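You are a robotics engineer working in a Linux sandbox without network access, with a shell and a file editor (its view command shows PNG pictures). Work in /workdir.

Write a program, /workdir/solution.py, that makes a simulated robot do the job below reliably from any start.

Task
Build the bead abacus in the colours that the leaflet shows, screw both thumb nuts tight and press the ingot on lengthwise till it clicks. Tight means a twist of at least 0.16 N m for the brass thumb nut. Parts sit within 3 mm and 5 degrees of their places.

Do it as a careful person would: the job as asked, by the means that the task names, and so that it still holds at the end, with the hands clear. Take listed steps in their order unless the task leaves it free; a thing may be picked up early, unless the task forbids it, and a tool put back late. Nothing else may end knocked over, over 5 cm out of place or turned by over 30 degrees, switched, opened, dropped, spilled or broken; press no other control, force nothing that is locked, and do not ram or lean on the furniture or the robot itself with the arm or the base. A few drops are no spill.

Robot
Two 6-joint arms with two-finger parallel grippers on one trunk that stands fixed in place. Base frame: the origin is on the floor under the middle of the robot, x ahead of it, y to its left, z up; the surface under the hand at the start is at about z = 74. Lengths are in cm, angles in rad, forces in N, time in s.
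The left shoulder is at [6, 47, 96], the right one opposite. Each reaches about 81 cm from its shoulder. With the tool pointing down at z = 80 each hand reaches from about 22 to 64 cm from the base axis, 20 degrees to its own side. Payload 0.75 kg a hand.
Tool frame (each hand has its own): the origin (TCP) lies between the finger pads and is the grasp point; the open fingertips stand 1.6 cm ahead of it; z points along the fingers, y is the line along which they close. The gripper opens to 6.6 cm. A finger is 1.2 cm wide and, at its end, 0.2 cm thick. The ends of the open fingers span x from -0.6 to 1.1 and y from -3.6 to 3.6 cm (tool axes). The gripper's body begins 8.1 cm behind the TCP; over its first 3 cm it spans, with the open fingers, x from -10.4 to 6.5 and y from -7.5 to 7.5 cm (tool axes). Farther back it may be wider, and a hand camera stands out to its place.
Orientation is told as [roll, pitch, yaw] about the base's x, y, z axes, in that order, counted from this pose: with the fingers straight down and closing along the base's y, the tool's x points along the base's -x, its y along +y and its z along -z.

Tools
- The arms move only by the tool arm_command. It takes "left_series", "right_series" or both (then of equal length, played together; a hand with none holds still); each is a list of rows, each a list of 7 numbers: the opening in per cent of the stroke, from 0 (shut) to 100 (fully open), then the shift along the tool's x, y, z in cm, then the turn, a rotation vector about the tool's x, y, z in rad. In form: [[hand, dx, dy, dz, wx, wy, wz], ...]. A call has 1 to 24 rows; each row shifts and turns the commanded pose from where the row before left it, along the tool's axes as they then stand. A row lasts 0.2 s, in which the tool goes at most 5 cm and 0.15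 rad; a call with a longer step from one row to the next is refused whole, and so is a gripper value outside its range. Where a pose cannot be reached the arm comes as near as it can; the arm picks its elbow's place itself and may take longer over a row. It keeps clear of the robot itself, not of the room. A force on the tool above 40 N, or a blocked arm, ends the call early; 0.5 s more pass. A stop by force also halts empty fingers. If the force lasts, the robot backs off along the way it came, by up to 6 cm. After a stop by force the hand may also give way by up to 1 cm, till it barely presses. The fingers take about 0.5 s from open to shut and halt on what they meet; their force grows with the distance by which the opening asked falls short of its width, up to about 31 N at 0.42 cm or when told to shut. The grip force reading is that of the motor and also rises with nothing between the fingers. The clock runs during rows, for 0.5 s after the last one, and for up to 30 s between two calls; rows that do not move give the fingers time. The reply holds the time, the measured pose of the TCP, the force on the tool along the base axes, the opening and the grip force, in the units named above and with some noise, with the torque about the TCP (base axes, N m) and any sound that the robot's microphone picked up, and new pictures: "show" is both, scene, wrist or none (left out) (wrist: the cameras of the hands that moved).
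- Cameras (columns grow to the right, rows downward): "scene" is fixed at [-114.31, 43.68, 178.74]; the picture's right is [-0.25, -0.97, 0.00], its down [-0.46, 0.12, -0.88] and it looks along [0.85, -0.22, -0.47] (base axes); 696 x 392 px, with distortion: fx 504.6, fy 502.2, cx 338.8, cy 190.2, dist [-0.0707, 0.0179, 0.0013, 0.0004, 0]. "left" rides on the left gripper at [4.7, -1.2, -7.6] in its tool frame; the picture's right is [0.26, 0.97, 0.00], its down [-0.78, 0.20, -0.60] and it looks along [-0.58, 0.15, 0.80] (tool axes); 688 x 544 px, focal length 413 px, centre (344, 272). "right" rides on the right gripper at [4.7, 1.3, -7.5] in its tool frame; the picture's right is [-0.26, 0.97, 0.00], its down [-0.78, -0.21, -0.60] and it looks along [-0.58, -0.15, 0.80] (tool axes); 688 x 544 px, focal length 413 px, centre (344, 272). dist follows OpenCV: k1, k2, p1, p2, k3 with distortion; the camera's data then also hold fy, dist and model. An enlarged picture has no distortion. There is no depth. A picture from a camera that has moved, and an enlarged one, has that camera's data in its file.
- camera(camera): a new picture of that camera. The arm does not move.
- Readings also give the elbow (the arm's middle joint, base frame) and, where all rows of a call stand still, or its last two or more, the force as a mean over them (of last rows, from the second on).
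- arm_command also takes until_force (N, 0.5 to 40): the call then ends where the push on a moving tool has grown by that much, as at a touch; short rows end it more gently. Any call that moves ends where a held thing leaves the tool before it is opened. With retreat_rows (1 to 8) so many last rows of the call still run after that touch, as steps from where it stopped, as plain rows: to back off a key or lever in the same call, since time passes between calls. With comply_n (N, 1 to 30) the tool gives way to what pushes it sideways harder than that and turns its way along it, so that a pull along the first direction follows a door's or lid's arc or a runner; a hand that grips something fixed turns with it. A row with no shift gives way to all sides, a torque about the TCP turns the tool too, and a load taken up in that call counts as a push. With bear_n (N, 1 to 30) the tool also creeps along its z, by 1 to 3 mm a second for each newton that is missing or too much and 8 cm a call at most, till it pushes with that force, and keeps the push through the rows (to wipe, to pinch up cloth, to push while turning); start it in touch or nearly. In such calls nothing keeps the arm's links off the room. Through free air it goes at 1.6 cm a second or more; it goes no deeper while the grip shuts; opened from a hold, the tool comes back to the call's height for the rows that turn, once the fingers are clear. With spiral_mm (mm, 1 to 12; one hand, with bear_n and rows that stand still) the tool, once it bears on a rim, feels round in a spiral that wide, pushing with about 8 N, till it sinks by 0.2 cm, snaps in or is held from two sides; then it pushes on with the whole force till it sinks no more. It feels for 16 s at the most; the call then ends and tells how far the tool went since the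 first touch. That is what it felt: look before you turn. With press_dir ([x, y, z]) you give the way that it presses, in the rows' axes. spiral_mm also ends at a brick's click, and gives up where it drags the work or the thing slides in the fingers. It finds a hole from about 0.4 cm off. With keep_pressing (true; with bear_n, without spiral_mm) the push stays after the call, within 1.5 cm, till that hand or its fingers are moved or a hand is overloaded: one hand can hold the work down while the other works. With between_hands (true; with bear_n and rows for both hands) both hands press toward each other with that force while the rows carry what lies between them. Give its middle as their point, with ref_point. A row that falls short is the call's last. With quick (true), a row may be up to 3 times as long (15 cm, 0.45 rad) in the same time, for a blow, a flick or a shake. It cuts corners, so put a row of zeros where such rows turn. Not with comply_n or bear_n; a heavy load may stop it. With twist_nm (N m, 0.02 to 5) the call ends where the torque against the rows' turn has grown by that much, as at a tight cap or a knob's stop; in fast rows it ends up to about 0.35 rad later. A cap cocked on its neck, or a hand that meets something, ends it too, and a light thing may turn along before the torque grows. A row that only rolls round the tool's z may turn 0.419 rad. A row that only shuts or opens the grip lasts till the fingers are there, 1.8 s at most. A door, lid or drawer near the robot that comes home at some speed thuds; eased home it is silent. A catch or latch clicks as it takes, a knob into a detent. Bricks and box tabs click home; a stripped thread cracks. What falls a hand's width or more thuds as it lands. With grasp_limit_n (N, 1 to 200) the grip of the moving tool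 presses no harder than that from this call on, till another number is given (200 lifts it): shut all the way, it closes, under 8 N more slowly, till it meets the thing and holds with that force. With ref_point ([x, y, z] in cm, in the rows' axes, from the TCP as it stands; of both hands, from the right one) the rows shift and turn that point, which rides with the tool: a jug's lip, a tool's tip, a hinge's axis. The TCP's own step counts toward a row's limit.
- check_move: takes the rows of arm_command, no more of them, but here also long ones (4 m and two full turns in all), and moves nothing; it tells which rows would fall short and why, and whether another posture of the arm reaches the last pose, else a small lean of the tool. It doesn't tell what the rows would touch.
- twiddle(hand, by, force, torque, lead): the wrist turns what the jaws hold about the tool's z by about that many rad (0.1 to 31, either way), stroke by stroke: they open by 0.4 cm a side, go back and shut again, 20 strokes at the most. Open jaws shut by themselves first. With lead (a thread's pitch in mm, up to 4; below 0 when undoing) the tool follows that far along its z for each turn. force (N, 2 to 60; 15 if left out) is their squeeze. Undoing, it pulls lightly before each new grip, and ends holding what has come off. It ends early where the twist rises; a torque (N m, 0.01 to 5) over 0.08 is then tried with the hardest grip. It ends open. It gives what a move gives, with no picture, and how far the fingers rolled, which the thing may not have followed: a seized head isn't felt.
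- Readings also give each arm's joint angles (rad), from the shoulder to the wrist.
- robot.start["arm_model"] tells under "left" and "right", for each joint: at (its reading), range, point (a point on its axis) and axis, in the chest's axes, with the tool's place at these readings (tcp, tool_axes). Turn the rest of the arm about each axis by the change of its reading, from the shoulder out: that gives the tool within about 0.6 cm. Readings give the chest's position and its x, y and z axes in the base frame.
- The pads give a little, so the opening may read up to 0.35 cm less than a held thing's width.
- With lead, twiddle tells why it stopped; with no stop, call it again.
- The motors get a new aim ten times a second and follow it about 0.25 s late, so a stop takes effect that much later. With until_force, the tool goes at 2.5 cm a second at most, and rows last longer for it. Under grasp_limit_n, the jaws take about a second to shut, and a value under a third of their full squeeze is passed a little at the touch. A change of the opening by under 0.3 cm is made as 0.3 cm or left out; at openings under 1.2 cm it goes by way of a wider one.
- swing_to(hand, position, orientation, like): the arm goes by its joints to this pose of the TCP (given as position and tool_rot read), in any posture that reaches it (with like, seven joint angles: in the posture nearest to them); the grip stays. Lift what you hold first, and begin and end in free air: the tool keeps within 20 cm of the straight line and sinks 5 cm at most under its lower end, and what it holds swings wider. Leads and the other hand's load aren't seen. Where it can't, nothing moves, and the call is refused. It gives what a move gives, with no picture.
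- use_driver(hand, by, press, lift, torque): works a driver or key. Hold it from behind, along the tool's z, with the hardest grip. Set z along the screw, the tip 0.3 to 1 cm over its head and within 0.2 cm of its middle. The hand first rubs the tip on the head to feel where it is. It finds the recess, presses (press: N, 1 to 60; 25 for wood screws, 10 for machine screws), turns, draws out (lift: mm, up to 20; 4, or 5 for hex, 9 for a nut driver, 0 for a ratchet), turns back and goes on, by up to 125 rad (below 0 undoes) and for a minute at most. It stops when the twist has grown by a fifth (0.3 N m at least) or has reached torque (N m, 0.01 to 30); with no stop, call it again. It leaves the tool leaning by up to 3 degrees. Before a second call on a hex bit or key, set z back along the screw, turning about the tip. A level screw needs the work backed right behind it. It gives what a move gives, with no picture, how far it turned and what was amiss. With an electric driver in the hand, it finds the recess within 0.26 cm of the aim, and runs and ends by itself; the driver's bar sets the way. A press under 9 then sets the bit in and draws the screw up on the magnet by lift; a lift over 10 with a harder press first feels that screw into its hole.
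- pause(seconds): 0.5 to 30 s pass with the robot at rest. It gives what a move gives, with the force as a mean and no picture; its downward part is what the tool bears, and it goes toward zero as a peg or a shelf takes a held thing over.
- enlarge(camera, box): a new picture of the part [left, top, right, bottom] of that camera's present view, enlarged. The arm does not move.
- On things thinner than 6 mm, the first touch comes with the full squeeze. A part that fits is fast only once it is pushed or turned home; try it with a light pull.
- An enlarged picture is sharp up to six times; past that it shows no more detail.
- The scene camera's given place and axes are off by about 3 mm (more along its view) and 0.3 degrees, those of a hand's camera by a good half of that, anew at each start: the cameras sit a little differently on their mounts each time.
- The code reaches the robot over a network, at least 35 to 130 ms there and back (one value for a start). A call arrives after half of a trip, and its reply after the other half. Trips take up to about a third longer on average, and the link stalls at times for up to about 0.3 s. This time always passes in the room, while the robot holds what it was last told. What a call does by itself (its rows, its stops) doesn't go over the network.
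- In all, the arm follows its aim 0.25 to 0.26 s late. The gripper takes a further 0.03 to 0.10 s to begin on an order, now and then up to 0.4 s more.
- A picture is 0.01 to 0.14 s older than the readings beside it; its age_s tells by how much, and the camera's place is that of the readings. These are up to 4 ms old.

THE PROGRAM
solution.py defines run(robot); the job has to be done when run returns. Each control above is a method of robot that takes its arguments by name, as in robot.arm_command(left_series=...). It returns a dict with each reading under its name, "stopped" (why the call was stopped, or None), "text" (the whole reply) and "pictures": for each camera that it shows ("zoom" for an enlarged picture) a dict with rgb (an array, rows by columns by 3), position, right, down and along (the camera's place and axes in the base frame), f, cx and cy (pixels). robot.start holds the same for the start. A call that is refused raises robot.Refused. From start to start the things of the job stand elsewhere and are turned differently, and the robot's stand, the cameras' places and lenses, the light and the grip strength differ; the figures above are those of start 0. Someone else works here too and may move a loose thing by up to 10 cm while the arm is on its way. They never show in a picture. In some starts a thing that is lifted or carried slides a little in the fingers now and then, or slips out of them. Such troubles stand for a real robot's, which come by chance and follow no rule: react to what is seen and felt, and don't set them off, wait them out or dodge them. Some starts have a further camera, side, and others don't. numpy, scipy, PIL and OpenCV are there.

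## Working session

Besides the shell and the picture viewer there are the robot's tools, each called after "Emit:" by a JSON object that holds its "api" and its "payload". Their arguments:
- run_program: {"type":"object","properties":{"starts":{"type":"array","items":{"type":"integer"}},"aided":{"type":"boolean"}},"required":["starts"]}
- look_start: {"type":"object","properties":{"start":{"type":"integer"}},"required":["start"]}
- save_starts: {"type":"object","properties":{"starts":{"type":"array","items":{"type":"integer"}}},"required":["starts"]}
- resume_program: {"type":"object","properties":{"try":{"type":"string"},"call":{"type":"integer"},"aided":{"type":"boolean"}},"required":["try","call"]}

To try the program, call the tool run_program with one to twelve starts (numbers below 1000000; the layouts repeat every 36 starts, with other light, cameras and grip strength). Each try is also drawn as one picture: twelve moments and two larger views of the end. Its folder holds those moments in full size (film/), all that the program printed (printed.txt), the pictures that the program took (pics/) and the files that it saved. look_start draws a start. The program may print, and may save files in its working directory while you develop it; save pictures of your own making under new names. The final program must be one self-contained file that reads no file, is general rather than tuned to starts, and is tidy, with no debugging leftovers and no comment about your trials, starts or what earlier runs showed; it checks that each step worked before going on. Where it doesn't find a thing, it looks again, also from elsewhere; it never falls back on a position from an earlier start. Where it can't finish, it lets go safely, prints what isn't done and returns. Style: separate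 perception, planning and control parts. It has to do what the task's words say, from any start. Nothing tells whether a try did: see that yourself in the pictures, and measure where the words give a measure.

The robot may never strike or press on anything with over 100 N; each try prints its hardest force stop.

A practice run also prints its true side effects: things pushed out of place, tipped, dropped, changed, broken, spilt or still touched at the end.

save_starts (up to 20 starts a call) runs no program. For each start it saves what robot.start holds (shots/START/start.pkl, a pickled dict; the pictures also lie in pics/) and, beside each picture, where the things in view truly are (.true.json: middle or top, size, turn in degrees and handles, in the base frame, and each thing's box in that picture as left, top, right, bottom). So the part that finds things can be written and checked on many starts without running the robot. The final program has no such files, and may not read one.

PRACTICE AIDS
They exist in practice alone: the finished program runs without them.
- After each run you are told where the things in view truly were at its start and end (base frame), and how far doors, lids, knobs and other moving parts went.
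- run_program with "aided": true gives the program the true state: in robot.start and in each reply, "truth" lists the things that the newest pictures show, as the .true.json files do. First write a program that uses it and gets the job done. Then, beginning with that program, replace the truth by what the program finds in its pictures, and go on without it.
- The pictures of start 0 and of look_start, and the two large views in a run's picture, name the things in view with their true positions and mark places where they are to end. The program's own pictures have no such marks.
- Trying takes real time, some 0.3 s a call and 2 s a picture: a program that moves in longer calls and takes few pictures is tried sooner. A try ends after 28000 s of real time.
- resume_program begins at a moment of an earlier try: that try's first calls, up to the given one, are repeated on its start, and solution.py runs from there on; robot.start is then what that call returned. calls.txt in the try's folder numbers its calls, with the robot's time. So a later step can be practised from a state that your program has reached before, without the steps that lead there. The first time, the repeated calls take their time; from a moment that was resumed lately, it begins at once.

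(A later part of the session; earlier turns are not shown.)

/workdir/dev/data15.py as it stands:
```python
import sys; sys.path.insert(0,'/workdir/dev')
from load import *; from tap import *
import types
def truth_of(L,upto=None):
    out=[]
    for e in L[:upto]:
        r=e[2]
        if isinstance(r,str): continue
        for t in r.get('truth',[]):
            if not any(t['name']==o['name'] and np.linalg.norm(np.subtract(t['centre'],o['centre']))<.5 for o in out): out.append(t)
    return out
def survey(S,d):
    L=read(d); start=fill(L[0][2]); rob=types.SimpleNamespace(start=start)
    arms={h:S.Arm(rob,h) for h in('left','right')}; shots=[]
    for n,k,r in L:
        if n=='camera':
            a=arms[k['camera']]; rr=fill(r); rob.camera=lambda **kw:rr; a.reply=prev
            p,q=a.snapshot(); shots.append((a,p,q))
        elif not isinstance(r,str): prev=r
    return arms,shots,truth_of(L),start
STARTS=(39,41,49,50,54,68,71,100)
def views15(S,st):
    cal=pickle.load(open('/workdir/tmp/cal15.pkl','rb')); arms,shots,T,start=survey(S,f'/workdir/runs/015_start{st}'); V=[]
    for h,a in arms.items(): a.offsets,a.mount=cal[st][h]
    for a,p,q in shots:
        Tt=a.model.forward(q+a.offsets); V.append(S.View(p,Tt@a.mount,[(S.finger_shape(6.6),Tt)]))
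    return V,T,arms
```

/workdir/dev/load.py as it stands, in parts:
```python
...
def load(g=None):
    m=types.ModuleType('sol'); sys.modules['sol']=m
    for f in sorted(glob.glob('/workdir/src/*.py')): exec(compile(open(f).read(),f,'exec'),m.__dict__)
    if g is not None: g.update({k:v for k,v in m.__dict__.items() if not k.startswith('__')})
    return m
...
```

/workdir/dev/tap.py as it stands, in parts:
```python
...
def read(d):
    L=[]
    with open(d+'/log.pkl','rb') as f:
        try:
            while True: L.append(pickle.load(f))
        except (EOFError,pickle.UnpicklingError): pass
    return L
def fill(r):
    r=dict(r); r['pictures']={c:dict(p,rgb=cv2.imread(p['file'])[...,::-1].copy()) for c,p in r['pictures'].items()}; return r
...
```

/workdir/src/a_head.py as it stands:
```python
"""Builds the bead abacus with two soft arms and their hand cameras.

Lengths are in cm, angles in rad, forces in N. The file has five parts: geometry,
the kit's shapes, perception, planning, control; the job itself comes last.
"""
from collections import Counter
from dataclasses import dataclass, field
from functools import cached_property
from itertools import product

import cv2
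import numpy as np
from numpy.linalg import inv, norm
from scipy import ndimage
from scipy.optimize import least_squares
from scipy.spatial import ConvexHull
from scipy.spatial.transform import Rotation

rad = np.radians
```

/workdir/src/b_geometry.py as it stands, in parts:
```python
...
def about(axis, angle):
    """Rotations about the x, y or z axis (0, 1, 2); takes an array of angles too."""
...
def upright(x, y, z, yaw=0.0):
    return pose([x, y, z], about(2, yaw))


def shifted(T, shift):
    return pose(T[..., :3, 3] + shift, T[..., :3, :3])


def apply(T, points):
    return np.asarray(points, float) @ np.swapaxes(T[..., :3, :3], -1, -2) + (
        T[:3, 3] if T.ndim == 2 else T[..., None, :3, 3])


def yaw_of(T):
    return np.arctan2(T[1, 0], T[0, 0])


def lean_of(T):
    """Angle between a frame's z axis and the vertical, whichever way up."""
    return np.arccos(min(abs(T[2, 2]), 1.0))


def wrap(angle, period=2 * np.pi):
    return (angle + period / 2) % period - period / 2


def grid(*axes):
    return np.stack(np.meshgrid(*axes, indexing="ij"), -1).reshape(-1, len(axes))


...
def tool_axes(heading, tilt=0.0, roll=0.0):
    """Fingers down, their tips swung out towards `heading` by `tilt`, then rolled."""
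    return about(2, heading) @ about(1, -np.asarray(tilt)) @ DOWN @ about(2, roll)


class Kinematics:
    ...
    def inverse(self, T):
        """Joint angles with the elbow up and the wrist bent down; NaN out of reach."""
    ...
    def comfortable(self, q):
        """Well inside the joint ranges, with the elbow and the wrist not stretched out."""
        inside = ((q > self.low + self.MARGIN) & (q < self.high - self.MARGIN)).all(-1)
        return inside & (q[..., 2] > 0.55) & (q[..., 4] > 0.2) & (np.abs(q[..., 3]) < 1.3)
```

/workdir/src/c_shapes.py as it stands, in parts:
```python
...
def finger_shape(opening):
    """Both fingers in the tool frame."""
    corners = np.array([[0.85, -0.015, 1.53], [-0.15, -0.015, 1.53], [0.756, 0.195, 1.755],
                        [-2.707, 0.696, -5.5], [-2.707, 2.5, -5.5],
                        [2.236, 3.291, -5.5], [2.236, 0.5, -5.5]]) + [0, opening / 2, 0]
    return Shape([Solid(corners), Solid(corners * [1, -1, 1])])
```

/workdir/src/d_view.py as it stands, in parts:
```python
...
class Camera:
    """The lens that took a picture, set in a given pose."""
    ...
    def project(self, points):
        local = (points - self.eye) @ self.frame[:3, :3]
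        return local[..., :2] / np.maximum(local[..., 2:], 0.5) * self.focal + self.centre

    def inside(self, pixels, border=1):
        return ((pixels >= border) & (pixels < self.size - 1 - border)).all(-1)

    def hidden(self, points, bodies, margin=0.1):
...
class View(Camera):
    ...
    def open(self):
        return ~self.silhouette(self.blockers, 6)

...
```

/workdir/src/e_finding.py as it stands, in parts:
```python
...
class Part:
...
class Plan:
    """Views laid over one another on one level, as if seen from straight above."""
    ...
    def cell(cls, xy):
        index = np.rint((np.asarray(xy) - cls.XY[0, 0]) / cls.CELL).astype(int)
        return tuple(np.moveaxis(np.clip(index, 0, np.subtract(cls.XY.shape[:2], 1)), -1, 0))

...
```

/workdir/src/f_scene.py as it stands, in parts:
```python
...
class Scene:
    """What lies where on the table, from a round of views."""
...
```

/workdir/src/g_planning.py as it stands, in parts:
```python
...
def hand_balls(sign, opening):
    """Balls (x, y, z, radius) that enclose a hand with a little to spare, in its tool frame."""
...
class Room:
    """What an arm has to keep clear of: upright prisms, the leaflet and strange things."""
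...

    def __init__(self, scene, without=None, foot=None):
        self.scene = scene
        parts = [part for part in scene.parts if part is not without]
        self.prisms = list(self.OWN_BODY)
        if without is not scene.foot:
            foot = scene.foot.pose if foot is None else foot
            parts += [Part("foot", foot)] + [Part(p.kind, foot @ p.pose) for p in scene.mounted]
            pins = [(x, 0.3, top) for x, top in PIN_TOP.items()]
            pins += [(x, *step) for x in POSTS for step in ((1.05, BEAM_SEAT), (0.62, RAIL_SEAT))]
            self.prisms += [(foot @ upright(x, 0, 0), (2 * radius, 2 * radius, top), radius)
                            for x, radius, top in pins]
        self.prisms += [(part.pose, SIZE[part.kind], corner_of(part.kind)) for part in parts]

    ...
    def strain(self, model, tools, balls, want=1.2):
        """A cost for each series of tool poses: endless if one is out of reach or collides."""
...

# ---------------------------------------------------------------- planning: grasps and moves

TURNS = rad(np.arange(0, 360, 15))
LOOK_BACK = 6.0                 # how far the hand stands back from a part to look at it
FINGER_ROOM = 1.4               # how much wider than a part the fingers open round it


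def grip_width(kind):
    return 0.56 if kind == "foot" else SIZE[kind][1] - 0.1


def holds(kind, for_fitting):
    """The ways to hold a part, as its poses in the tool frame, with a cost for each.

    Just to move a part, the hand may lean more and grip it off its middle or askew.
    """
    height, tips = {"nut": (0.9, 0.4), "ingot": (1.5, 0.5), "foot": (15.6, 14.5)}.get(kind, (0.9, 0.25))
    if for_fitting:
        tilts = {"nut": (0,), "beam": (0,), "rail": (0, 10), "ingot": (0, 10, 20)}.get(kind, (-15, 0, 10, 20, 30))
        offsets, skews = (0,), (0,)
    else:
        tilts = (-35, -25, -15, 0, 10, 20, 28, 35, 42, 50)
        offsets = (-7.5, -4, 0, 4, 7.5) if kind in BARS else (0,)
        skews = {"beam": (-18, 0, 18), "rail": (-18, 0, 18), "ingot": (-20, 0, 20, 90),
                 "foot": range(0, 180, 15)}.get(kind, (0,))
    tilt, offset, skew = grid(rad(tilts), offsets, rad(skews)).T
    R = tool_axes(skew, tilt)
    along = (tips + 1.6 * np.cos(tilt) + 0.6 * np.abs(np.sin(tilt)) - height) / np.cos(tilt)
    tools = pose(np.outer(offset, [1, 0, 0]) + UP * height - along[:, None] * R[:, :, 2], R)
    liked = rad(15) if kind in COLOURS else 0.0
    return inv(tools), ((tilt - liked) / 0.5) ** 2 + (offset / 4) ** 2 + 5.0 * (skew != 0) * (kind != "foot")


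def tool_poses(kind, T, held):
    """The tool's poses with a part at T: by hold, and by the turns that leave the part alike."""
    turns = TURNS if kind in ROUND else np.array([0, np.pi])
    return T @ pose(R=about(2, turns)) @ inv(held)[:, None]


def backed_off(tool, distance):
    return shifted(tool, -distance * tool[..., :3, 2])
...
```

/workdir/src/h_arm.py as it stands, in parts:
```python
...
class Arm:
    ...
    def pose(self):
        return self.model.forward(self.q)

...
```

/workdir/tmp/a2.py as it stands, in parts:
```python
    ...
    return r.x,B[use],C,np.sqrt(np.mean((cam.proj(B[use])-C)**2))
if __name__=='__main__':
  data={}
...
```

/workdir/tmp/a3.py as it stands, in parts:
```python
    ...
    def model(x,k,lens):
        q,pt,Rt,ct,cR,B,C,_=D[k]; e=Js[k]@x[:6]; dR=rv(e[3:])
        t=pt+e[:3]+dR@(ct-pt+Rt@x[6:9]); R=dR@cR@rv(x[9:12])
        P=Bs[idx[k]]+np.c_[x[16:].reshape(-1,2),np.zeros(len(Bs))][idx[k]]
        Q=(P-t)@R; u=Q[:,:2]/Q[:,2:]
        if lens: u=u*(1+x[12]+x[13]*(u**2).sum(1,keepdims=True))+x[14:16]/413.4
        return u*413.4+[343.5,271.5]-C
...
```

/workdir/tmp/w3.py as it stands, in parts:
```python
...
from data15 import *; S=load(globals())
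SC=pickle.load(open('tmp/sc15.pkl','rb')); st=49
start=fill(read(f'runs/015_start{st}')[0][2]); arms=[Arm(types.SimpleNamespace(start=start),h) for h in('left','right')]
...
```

```bash
cd /workdir && python3 - <<'E'
s=open('src/g_planning.py').read()
a=s.index('# ---------------------------------------------------------------- planning: grasps and moves')
head=s[:a].replace("""    def __init__(self, scene, without=None, foot=None):
        self.scene = scene
        parts = [part for part in scene.parts if part is not without]
        self.prisms = list(self.OWN_BODY)
        if without is not scene.foot:""","""    def __init__(self, scene, without=None, foot=None):
        self.scene = scene
        parts = [part for part in scene.parts if part is not without]
        self.prisms = list(self.OWN_BODY)
        if without is not scene.foot:""")
body='''# ---------------------------------------------------------------- planning: grasps and moves

TURNS = rad(np.arange(0, 360, 15))
LOOK_BACK = 6.0                 # how far the hand stands back from a part to look at it
LIFT = 4.0                      # how far a part is lifted straight up
STROKE = (-2.8, 2.6)            # the wrist's roll at the start and the end of a stroke on a nut


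def steps_for(rows):
    """The building steps, each a list of slots: parts with their poses in the foot's frame."""
    heights = [FOOT_SIZE[2] + 1.6 * level for level in range(4)] + [BEAM_SEAT + SIZE["beam"][2]]
    *lower, upper = ([Part(colour, upright(x, 0, z)) for colour, x in zip(row, RODS)]
                     for row, z in zip(rows, heights))
    return [*lower, [Part("beam", upright(0, 0, BEAM_SEAT))], upper,
            [Part("rail", upright(0, 0, RAIL_SEAT))],
            [Part("nut", upright(x, 0, RAIL_TOP)) for x in POSTS],
            [Part("ingot", upright(0, 0, RAIL_TOP))]]


def grip_width(kind):
    return 0.56 if kind == "foot" else SIZE[kind][1] - 0.1


def opening_for(kind):
    """How far the fingers open to go round a part."""
    return grip_width(kind) + (1.5 if kind in ROUND else 1.9)


def holds(kind, for_fitting):
    """The ways to hold a part: its poses in the tool frame as it lies and once gripped, and costs.

    Just to move a part, the hand may lean more and grip it off its middle or askew.
    """
    height, tips = {"nut": (0.9, 0.45), "ingot": (1.5, 0.5), "foot": (15.6, 14.5)}.get(kind, (0.9, 0.3))
    if for_fitting:
        tilts = {"nut": (0,), "beam": (0,), "rail": (0, 10),
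                 "ingot": (0, 10, 20)}.get(kind, (-15, 0, 10, 20, 30))
        offsets, skews = (0,), (0,)
    else:
        tilts = (-35, -25, -15, 0, 10, 20, 28, 35, 42, 50)
        offsets = (-7.5, -4, 0, 4, 7.5) if kind in BARS else (0,)
        skews = (0,) if kind in ROUND else range(0, 180, 15) if kind == "foot" else (-18, 0, 18)
    tilt, offset, skew = grid(rad(tilts), offsets, rad(skews)).T
    along = (tips + 1.6 * np.cos(tilt) + 0.6 * np.abs(np.sin(tilt)) - height) / np.cos(tilt)
    lying, gripped = (inv(pose(np.outer(offset, [1, 0, 0]) + UP * height - along[:, None] * R[..., 2], R))
                      for R in (tool_axes(skew, tilt), tool_axes(skew * (kind not in BARS), tilt)))
    liked = rad(15) if kind in COLOURS else 0.0
    askew = (skew != 0) & (kind != "foot")
    return lying, gripped, ((tilt - liked) / 0.5) ** 2 + (offset / 4) ** 2 + 5.0 * askew


def tool_poses(kind, T, held):
    """The tool's poses with a part at T: by hold, and by the turns that leave the part alike."""
    turns = TURNS if kind in ROUND else np.array([0, np.pi])
    return T @ pose(R=about(2, turns)) @ inv(held)[:, None]


def backed_off(tool, distance):
    return shifted(tool, -distance * tool[..., :3, 2])


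def tip_of(slot):
    """The height in the foot of the first pin that a part meets on the way to this slot."""
    return PIN_TOP[slot.pose[0, 3]]


def release_height(slot):
    """The height in the foot at which a part's underside is when it is left to itself."""
    return tip_of(slot) - 1.4 if slot.kind in COLOURS else slot.pose[2, 3] + 0.2


def over_pin(slot, foot, height, tool, held):
    """The tool pose, turned like `tool`, that has the held part at this height on the slot's pin."""
    yaw = yaw_of(inv(foot) @ tool @ held)
    yaw -= 0.0 if slot.kind in ROUND else wrap(yaw, np.pi)
    return foot @ upright(slot.pose[0, 3], 0, height, yaw) @ inv(held)


def cheapest(tools, cost):
    """For each hold the best turn: its tool pose and its cost."""
    best = cost.argmin(1)
    return tools[np.arange(len(best)), best], cost.min(1)


def picks(arm, part, held, room):
    """For each hold the tool pose in which to pick a part up or set it down, and its cost."""
    tools = tool_poses(part.kind, part.pose, held)
    way = [backed_off(tools, d) for d in (0, 1.5, 3.5, LOOK_BACK)] + [shifted(tools, LIFT * UP)]
    balls = hand_balls(arm.sign, opening_for(part.kind))
    return cheapest(tools, room.strain(arm.model, np.stack(way, -3), balls))


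def fittings(arm, slot, held, room):
    """For each hold the tool pose with the part's underside at its pin's tip, and its cost."""
    tools = tool_poses(slot.kind, room.foot @ upright(slot.pose[0, 3], 0, tip_of(slot)), held)
    way = [shifted(tools, UP * dz) for dz in (3.5, release_height(slot) - tip_of(slot))]
    balls = hand_balls(arm.sign, grip_width(slot.kind) + 0.8)
    cost = room.strain(arm.model, np.stack(way, -3), balls, want=0.7)
    if slot.kind == "nut":
        cost += np.nan_to_num(arm.model.inverse(tools)[..., 5] * arm.model.signs[5] - STROKE[0]) ** 2
    return cheapest(tools, cost)


@dataclass
class Task:
    """Pick a part with this tool pose, then fit it in `slot`, or let go at `drop` to have it at `goal`."""
    cost: float
    arm: object
    part: Part
    tool: np.ndarray
    slot: Part = None
    drop: np.ndarray = None
    goal: np.ndarray = None


class Planner:
    """Decides which arm takes which part next, and where it puts it."""

    def __init__(self, arms, scene, slots):
        self.arms, self.scene = arms, scene
        self.slots = [slot for slot in slots if slot not in scene.mounted]

    def plan_fitting(self, slots, parts, foot, busy=None):
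        """The easiest way to put one of the parts straight into one of the slots."""
        tasks = []
        for arm, kind in product(self.arms, dict.fromkeys(part.kind for part in parts)):
            held, _, cost = holds(kind, for_fitting=True)
            ends = [(slot, fittings(arm, slot, held, Room(self.scene, foot=foot))[1])
                    for slot in slots if slot.kind == kind]
            for part in (part for part in parts if ends and part.kind == kind):
                tools, start = picks(arm, part, held, Room(self.scene, part, foot))
                for slot, end in ends:
                    total = cost + start + end + 2.0 * (arm is not busy)
                    tasks.append(Task(total.min(), arm, part, tools[total.argmin()], slot))
        return min((task for task in tasks if task.cost < np.inf), key=lambda t: t.cost, default=None)

    def plan_carry(self, part, goals, is_useful=lambda goal: True):
        """A way to carry a part to one of the first goals that are any use."""
        lying, gripped, cost = holds(part.kind, for_fitting=False)
        room = Room(self.scene, without=part)
        starts = {arm: picks(arm, part, lying, Room(self.scene) if part.kind == "foot" else room)
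                  for arm in self.arms}
        tasks = []
        for goal in goals:
            for arm, (tools, start) in starts.items():
                usable = np.flatnonzero(start < np.inf)
                if len(usable) and norm(goal[:2, 3] - arm.model.shoulder[:2]) < 74:
                    drops, end = picks(arm, Part(part.kind, goal), gripped[usable], room)
                    total = (cost + start)[usable] + end
                    best = total.argmin()
                    if total[best] < np.inf and is_useful(goal):
                        tasks.append(Task(total[best], arm, part, tools[usable[best]],
                                          drop=drops[best], goal=goal))
            if len(tasks) >= 8:
                break
        return min(tasks, key=lambda task: task.cost, default=None)

    def fitters(self, slot, foot):
        """The arms that can fill a slot with the foot at this pose, each with its cost per hold."""
        held, _, cost = holds(slot.kind, for_fitting=True)
        costs = {arm: cost + fittings(arm, slot, held, Room(self.scene, foot=foot))[1]
                 for arm in self.arms}
        return {arm: cost for arm, cost in costs.items() if cost.min() < np.inf}

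    def spots(self, part, arms, foot, away_from=()):
        """Free poses on the table within easy reach of one of the arms, nearest first."""
        scene = self.scene
        yaws = [0.0] if part.kind in ROUND else TURNS[:12:2]
        x, y, yaw = grid(np.arange(24, 56, 2.0), np.arange(-50, 51, 2.0), yaws).T
        poses = pose(np.stack([x, y, np.full_like(x, scene.table)], 1), about(2, yaw))
        points = apply(poses, np.insert(Part(part.kind, np.eye(4)).outline, 2, 0, axis=1))
        xy = points[..., :2]
        reach = np.min([norm(poses[:, :2, 3] - arm.model.shoulder[:2], axis=1) for arm in arms], 0)
        gaps = [other.gap(xy) - 2.0 for other in scene.parts if other is not part]
        gaps += [other.gap(xy) - 6.0 for other in away_from]
        if part is not scene.foot:
            gaps += [Part("foot", T).gap(xy) - 4.0 for T in (foot, scene.foot.pose)]
        gaps += [distance[Plan.cell(xy)] - 3.0 for distance in (scene.to_edge, *scene.to_clutter.values())]
        gaps += [-apply(inv(scene.leaflet), points)[..., 1] - 5.0]
        way = norm(poses[:, :2, 3] - part.xy, axis=1)
        free = (np.min(gaps, (0, 2)) > 0) & (reach > 27) & (reach < 57) & (way > 2)
        return poses[free][(way + 0.8 * np.abs(reach - 42))[free].argsort()][:300]

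    def plan_nearer(self, part, slots, foot, away_from=()):
        """A carry after which the part can go straight into one of the slots."""
        ends = {}
        for slot in (slot for slot in slots if slot.kind == part.kind):
            for arm, cost in self.fitters(slot, foot).items():
                ends[arm] = np.minimum(cost, ends.get(arm, np.inf))
        if not ends:
            return None
        held, room = holds(part.kind, for_fitting=True)[0], Room(self.scene, part, foot)

        def is_useful(goal):
            return any((picks(arm, Part(part.kind, goal), held, room)[1] + cost).min() < cost.min() + 4
                       for arm, cost in ends.items())

        return self.plan_carry(part, self.spots(part, ends, foot, away_from), is_useful)

    def plan_supply(self, slots, busy):
        """Fit a part if one lies right; else bring one to where it does, or make room round one."""
        foot, parts = self.scene.foot.pose, self.scene.parts
        wanted = [part for part in parts if any(part.kind == slot.kind for slot in slots)]
        task = self.plan_fitting(slots, wanted, foot, busy)
        for part in wanted:
            task = task or self.plan_nearer(part, slots, foot)
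        for part, other in product(wanted, parts):
            if other is not part and other.gap(part.outline).min() < 4:
                task = task or self.plan_nearer(other, self.slots, foot, away_from=[part])
        return task

    def serves(self, site):
        """Whether with the foot there either arm can fill each slot, and one at least the nuts'."""
        kinds = {(slot.kind not in COLOURS and slot.kind, slot.pose[0, 3]): slot for slot in self.slots}
        return all(len(self.fitters(slot, site)) > (slot.kind != "nut") for slot in kinds.values())

    def in_the_way(self, site):
        """The parts that lie on a site, or so near that the foot would box them in."""
        gaps = {part: Part("foot", site).gap(part.outline).min() for part in self.scene.parts}
        margin = -np.inf if site is self.scene.foot.pose else 1.5
        return [part for part in sorted(gaps, key=gaps.get) if gaps[part] < margin
                or gaps[part] < 10 and not self.plan_fitting(self.slots, [part], site)]

    def sites(self):
        """Poses for the foot between the arms, first those where little has to be cleared away."""
        scene = self.scene

        def cost(site):
            foot = Part("foot", site)
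            crowd = sum(np.clip(1.3 - foot.gap(part.outline).min() / 5, 0, 1) for part in scene.parts)
            return crowd + ((site[0, 3] - 29) / 3) ** 2 + (site[1, 3] / 2.5) ** 2

        def is_free(site):
            cells = Plan.cell(Part("foot", site).outline)
            return min(scene.to_edge[cells].min() - 2, scene.to_clutter[3.0][cells].min() - 1) > 0

        sites = [upright(x, y, scene.table, yaw)
                 for x, y, yaw in grid(np.arange(27, 39), [-2, 0, 2], rad([80, 90, 100]))]
        return filter(self.serves, [scene.foot.pose, *sorted(filter(is_free, sites), key=cost)])

    def plan_siting(self):
        """The next carry on the way to having the foot at a good site; None if there is none to do."""
        foot, stuck = self.scene.foot, []
        for site in islice(self.sites(), 10):
            blocking = self.in_the_way(site)
            if not blocking and site is foot.pose:
                return None
            tasks = ((self.plan_nearer(part, self.slots, site) for part in blocking) if blocking
                     else [self.plan_carry(foot, [site])])
            if task := next(filter(None, tasks), None):
                return task
            stuck = stuck or [Part("foot", site), *blocking]
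        return self.plan_carry(foot, self.spots(foot, self.arms, foot.pose, stuck))

    def next_task(self, step, busy):
        """What to do next for the slots of this step; None if nothing can be done."""
        slots = [slot for slot in step if slot in self.slots]
        if self.scene.mounted:
            return self.plan_supply(slots, busy) or self.plan_siting()
        return self.plan_siting() or self.plan_supply(slots, busy)


# ---------------------------------------------------------------- planning: where to look from

ROUND_OF_VIEWS = [(29, 16, 106, -8, -19, 6), (33, 38, 108, 19, -25, 34), (55, 30, 113, 106, -40, 15),
                  (51, 45, 104, -75, -25, 25), (37, 39, 111, -105, -27, 1), (24, 36, 108, -72, -22, 0)]
PARKED = (30, 45, 104, -30, 0, 0)


def station(arm, x, y, z, heading, tilt, roll):
    """A tool pose of the left arm, given in cm and degrees, or its mirror image for the right."""
    return pose([x, arm.sign * y, z], tool_axes(*rad([arm.sign * heading, tilt, arm.sign * roll])))


def round_of_views(arm, count):
    """Poses that show the table on this arm's side; each further round looks from elsewhere."""
    change = [(0, 0, 0, 0, 0, 0), (1, -5, 1, 12, 4, -15), (-1, 3, 1, -12, 2, 20)][count % 3]
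    tools = np.array([station(arm, *np.add(place, change)) for place in ROUND_OF_VIEWS])
    return tools[arm.model.comfortable(arm.model.inverse(tools))]


def shown(arm, tools, marks, in_hand):
    """For each tool pose, which marks are in the picture and not behind the shapes in the hand."""
    local = apply(inv(tools), marks).reshape(-1, 3)
    lens = Camera(arm.first_picture, arm.mount)
    visible = lens.inside(lens.project(local), 15) & ~lens.hidden(local, in_hand, margin=0.3)
    return visible.reshape(len(tools), -1)


def plan_look(arms, scene, marks, facings, distances, bodies, tried):
    """An arm and its pose to see marks from about one of the directions, past the given bodies.

    It keeps away from the camera places that have been `tried`.
    """
    R = tool_axes(*grid(TURNS, rad(np.arange(-30, 61, 15)), rad([-45, 0, 45])).T)
    options = []
    for (rank, arm), distance in product(enumerate(arms), distances):
        sight = [-1.5, 0, 12] - arm.mount[:3, 3]
        sight = R @ sight / norm(sight)
        eyes = marks.mean(0) - distance * sight
        tools = pose(eyes - R @ arm.mount[:3, 3], R)
        visible = shown(arm, tools, marks, [(finger_shape(FULL_OPENING), np.eye(4))])
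        cost = (Room(scene).strain(arm.model, tools[:, None], hand_balls(arm.sign, FULL_OPENING), want=3)
                + (np.arccos((-sight @ np.transpose(facings)).max(1) * 0.999) / 0.5) ** 2 + 1.5 * rank
                + sum(6 * np.exp(-(norm(eyes - eye, axis=1) / 12) ** 2) for eye in tried)
                + np.where(tools[:, 2, 3] < scene.table + 12, np.inf, 0))
        for k in (cost - 10 * visible.mean(1)).argsort()[:20]:
            clear = ~Camera(arm.first_picture, tools[k] @ arm.mount).hidden(marks, bodies)
            options.append((cost[k] - 10 * (visible[k] & clear).mean(), arm, tools[k]))
    cost, arm, tool = min(options, key=lambda option: option[0])
    return (arm, tool) if cost < np.inf else None


def plan_sighting(arm, scene, slot, tool, held, tried):
    """A pose above the pins, turned like `tool`, in which their tips show past the held part."""
    shifts = grid([-4, -2, 0, 2], [-5, -3.5, -2, 0, 2, 3.5, 5], [2.0, 3.5, 5.0, 7.0])
    level = about(2, yaw_of(tool)) * [1, 1, 1]
    tools = shifted(tool, shifts @ level.T + UP * (max(PIN_TOP.values()) - tip_of(slot)))
    marks = apply(scene.foot.pose, [[x, 0, top] for x, top in PIN_TOP.items()])
    worth = [2.0 + 4.0 * (x == slot.pose[0, 3]) for x in PIN_TOP]
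    in_hand = [(finger_shape(grip_width(slot.kind)), np.eye(4)), (SHAPES[slot.kind], held)]
    cost = (Room(scene).strain(arm.model, tools[:, None], hand_balls(arm.sign, grip_width(slot.kind)))
            + 0.5 * norm(shifts, axis=1) - shown(arm, tools, marks, in_hand) @ worth
            + sum(4 * np.exp(-(norm(tools[:, :3, 3] - T[:3, 3], axis=1) / 2) ** 2) for T in tried))
    return tools[cost.argmin()] if cost.min() < np.inf else None
'''
head=head.replace("""        self.scene = scene
        parts = [part for part in scene.parts if part is not without]
        self.prisms = list(self.OWN_BODY)
        if without is not scene.foot:
            foot = scene.foot.pose if foot is None else foot
""","""        self.scene = scene
        self.foot = foot = scene.foot.pose if foot is None else foot
        parts = [part for part in scene.parts if part is not without]
        self.prisms = list(self.OWN_BODY)
        if without is not scene.foot:
""")
open('src/g_planning.py','w').write(head+body.replace(" * [1, 1, 1]",""))
s=open('src/a_head.py').read().replace("import product","import islice, product"); open('src/a_head.py','w').write(s)
E
cat > tmp/plan1.py <<'E'
import sys,time; sys.path.insert(0,'/workdir/dev')
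from data15 import *; S=load(globals())
C=dict(r='red',g='green',w='white',y='yellow'); rows=[[C[c] for c in r] for r in 'rgr wrw gwg rgr yyy'.split()]
SC=pickle.load(open('tmp/sc15.pkl','rb'))
def simulate(st,arms,sc):
    steps=steps_for(rows); slots=sum(steps,[]); busy=None; log=[]; t0=time.time()
    for n in range(45):
        step=next((step for step in steps if any(s not in sc.mounted for s in step)),None)
        if not step: break
        t1=time.time(); t=Planner(arms,sc,slots).next_task(step,busy)
        if t is None: log.append('STUCK %s'%[s.kind for s in step if s not in sc.mounted]); break
        busy=t.arm; tilt=np.degrees(lean_of(t.tool))
        if t.slot: sc.parts.remove(t.part); sc.mounted.append(t.slot); log.append('%s%s%s'%(t.arm.side[0].upper(),t.part.kind[:2],'/%.0f'%t.cost if t.cost>4.5 else ''))
        else: log.append('[%s %s %s>%s %.0f/%.1f %.0fs]'%(t.arm.side[0].upper(),t.part.kind[:3],t.part.xy.round(),t.goal[:2,3],tilt,t.cost,time.time()-t1)); t.part.pose=t.goal
    print(st,'%.0fs'%(time.time()-t0),' '.join(log).replace('. ',' ').replace('.]',']'),flush=True)
def scene15(st):
    start=fill(read(f'runs/015_start{st}')[0][2]); arms=[Arm(types.SimpleNamespace(start=start),h) for h in('left','right')]
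    sc=Scene.__new__(Scene); sc.__dict__.update(SC[st]); sc.mounted=[]; sc.foot=Part('foot',sc.foot); sc.parts=[Part(*p) for p in sc.parts]; return arms,sc
if __name__=='__main__':
    for st in (STARTS if len(sys.argv)<2 else map(int,sys.argv[1:])): simulate(st,*scene15(st))
E
export OMP_NUM_THREADS=1 OPENBLAS_NUM_THREADS=1; (python3 tmp/plan1.py 39 41 49 50 > tmp/o1.txt 2>&1 &  python3 tmp/plan1.py 54 68 71 100 > tmp/o2.txt 2>&1; wait); cat tmp/o1.txt tmp/o2.txt
```

```text
39 7s [R rai [ 29 -10]>[ 34 -20] 0/0.0 2s] [L foo [38  5]>[28  0] 0/0.5 0s] Lre Lre Lgr Lre Lwh Lwh Lgr Lgr Rwh Rre Rre Rgr Lbe Lye Lye Rye Rra Lnu [L nut [40 33]>[38  0] 0/0.1 1s] Rnu Lin
41 13s [R nut [27 -3]>[ 34 -16] 0/0.0 1s] [R nut [33 -9]>[ 40 -16] 0/0.0 1s] [L red [33 -1]>[38 14] 10/0.1 2s] [L red [29 13]>[34 18] 0/0.3 2s] [L ing [35  8]>[40 20] 0/0.0 1s] [R foo [52 -3]>[28  0] 28/2.0 1s] Rre Rgr Lre Lwh Lre Lwh Lgr Lgr Rwh Lre Lre Lgr [L bea [69 30]>[54 32] 35/8.0 0s] Lbe Lye Lye Rye Rra Rnu [R nut [ 34 -16]>[40  2] 10/0.6 1s] Lnu Lin
49 9s [R ing [ 32 -11]>[ 34 -18] 0/0.0 1s] [R red [35 -3]>[44 -6] 10/0.0 1s] [L yel [36  3]>[38 26] 0/0.3 2s] [L foo [38 11]>[31  0] 0/0.5 1s] Lgr Lre Lre Lwh Lre Lwh Lgr Lgr Rwh Rre Rre Rgr [L bea [63 24]>[54 28] 25/7.2 0s] Lbe Lye Lye Lye Rra Rnu Lnu Rin
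50 13s [R red [30 -1]>[ 40 -10] 10/0.2 2s] [R ing [24 -5]>[ 34 -18] 15/0.3 1s] [L gre [32  8]>[44 24] 10/0.2 2s] [R yel [23  7]>[ 26 -16] 10/0.6 2s] [L foo [42  6]>[28  0] 10/0.6 1s] Lgr Lre Lre Lwh Lwh Lre Lgr Lgr Rwh Rre Lgr Lre Lbe Lye Rye Rye Rra Rnu Lnu Rin
54 12s [R yel [29 -4]>[40 -4] 10/0.1 2s] [L gre [31  3]>[38  8] 10/0.0 2s] [L red [34 -4]>[36 16] 10/0.2 2s] [L yel [20  2]>[30 18] 10/0.9 2s] [R foo [ 40 -20]>[27  0] 0/0.5 1s] Rgr Rre Rre Rwh Rwh Lre Lgr Lgr Lwh Lre Lre Rgr Lbe Lye Lye Rye Rra Rnu Lnu Rin
68 11s [R red [30 -9]>[ 36 -20] 0/0.9 2s] [L gre [26 -2]>[28 16] 0/0.3 2s] [R foo [38 -2]>[30  0] 10/0.6 1s] Rre Rgr Rre Rwh Rre Rwh Rgr Lgr Lwh Lre Lre Lgr Lbe Lye Rye [L yel [21 11]>[32 18] 0/3.4 1s] Lye Rra Rnu Lnu [L ing [58  6]>[50 12] 35/3.4 0s] Lin
71 12s [L bea [37  8]>[42  4] 0/0.1 2s] [R gre [26 -3]>[ 44 -26] 0/0.3 2s] [R nut [32 -7]>[ 46 -32] 15/0.3 2s] [R foo [ 36 -15]>[30  0] 0/0.5 1s] Rre Rre Rgr Rwh Rre Rwh Rgr Lwh Lgr Lre Lgr Rre Lbe Lye Lye Rye Rra Rnu [R nut [ 32 -32]>[40  2] 15/0.8 1s] Lnu Rin
100 11s [L gre [27 12]>[28 16] 0/0.4 2s] [R yel [25  6]>[ 34 -16] 10/0.3 2s] [R foo [36  1]>[30  0] 10/0.6 1s] Rre Rre Rgr Rwh Rwh Rre Lgr Lwh Lgr Lre Lgr Lre [L bea [51  3]>[44 12] 20/1.2 1s] Lbe Lye Lye Rye Rra Rnu Lnu Lin
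```

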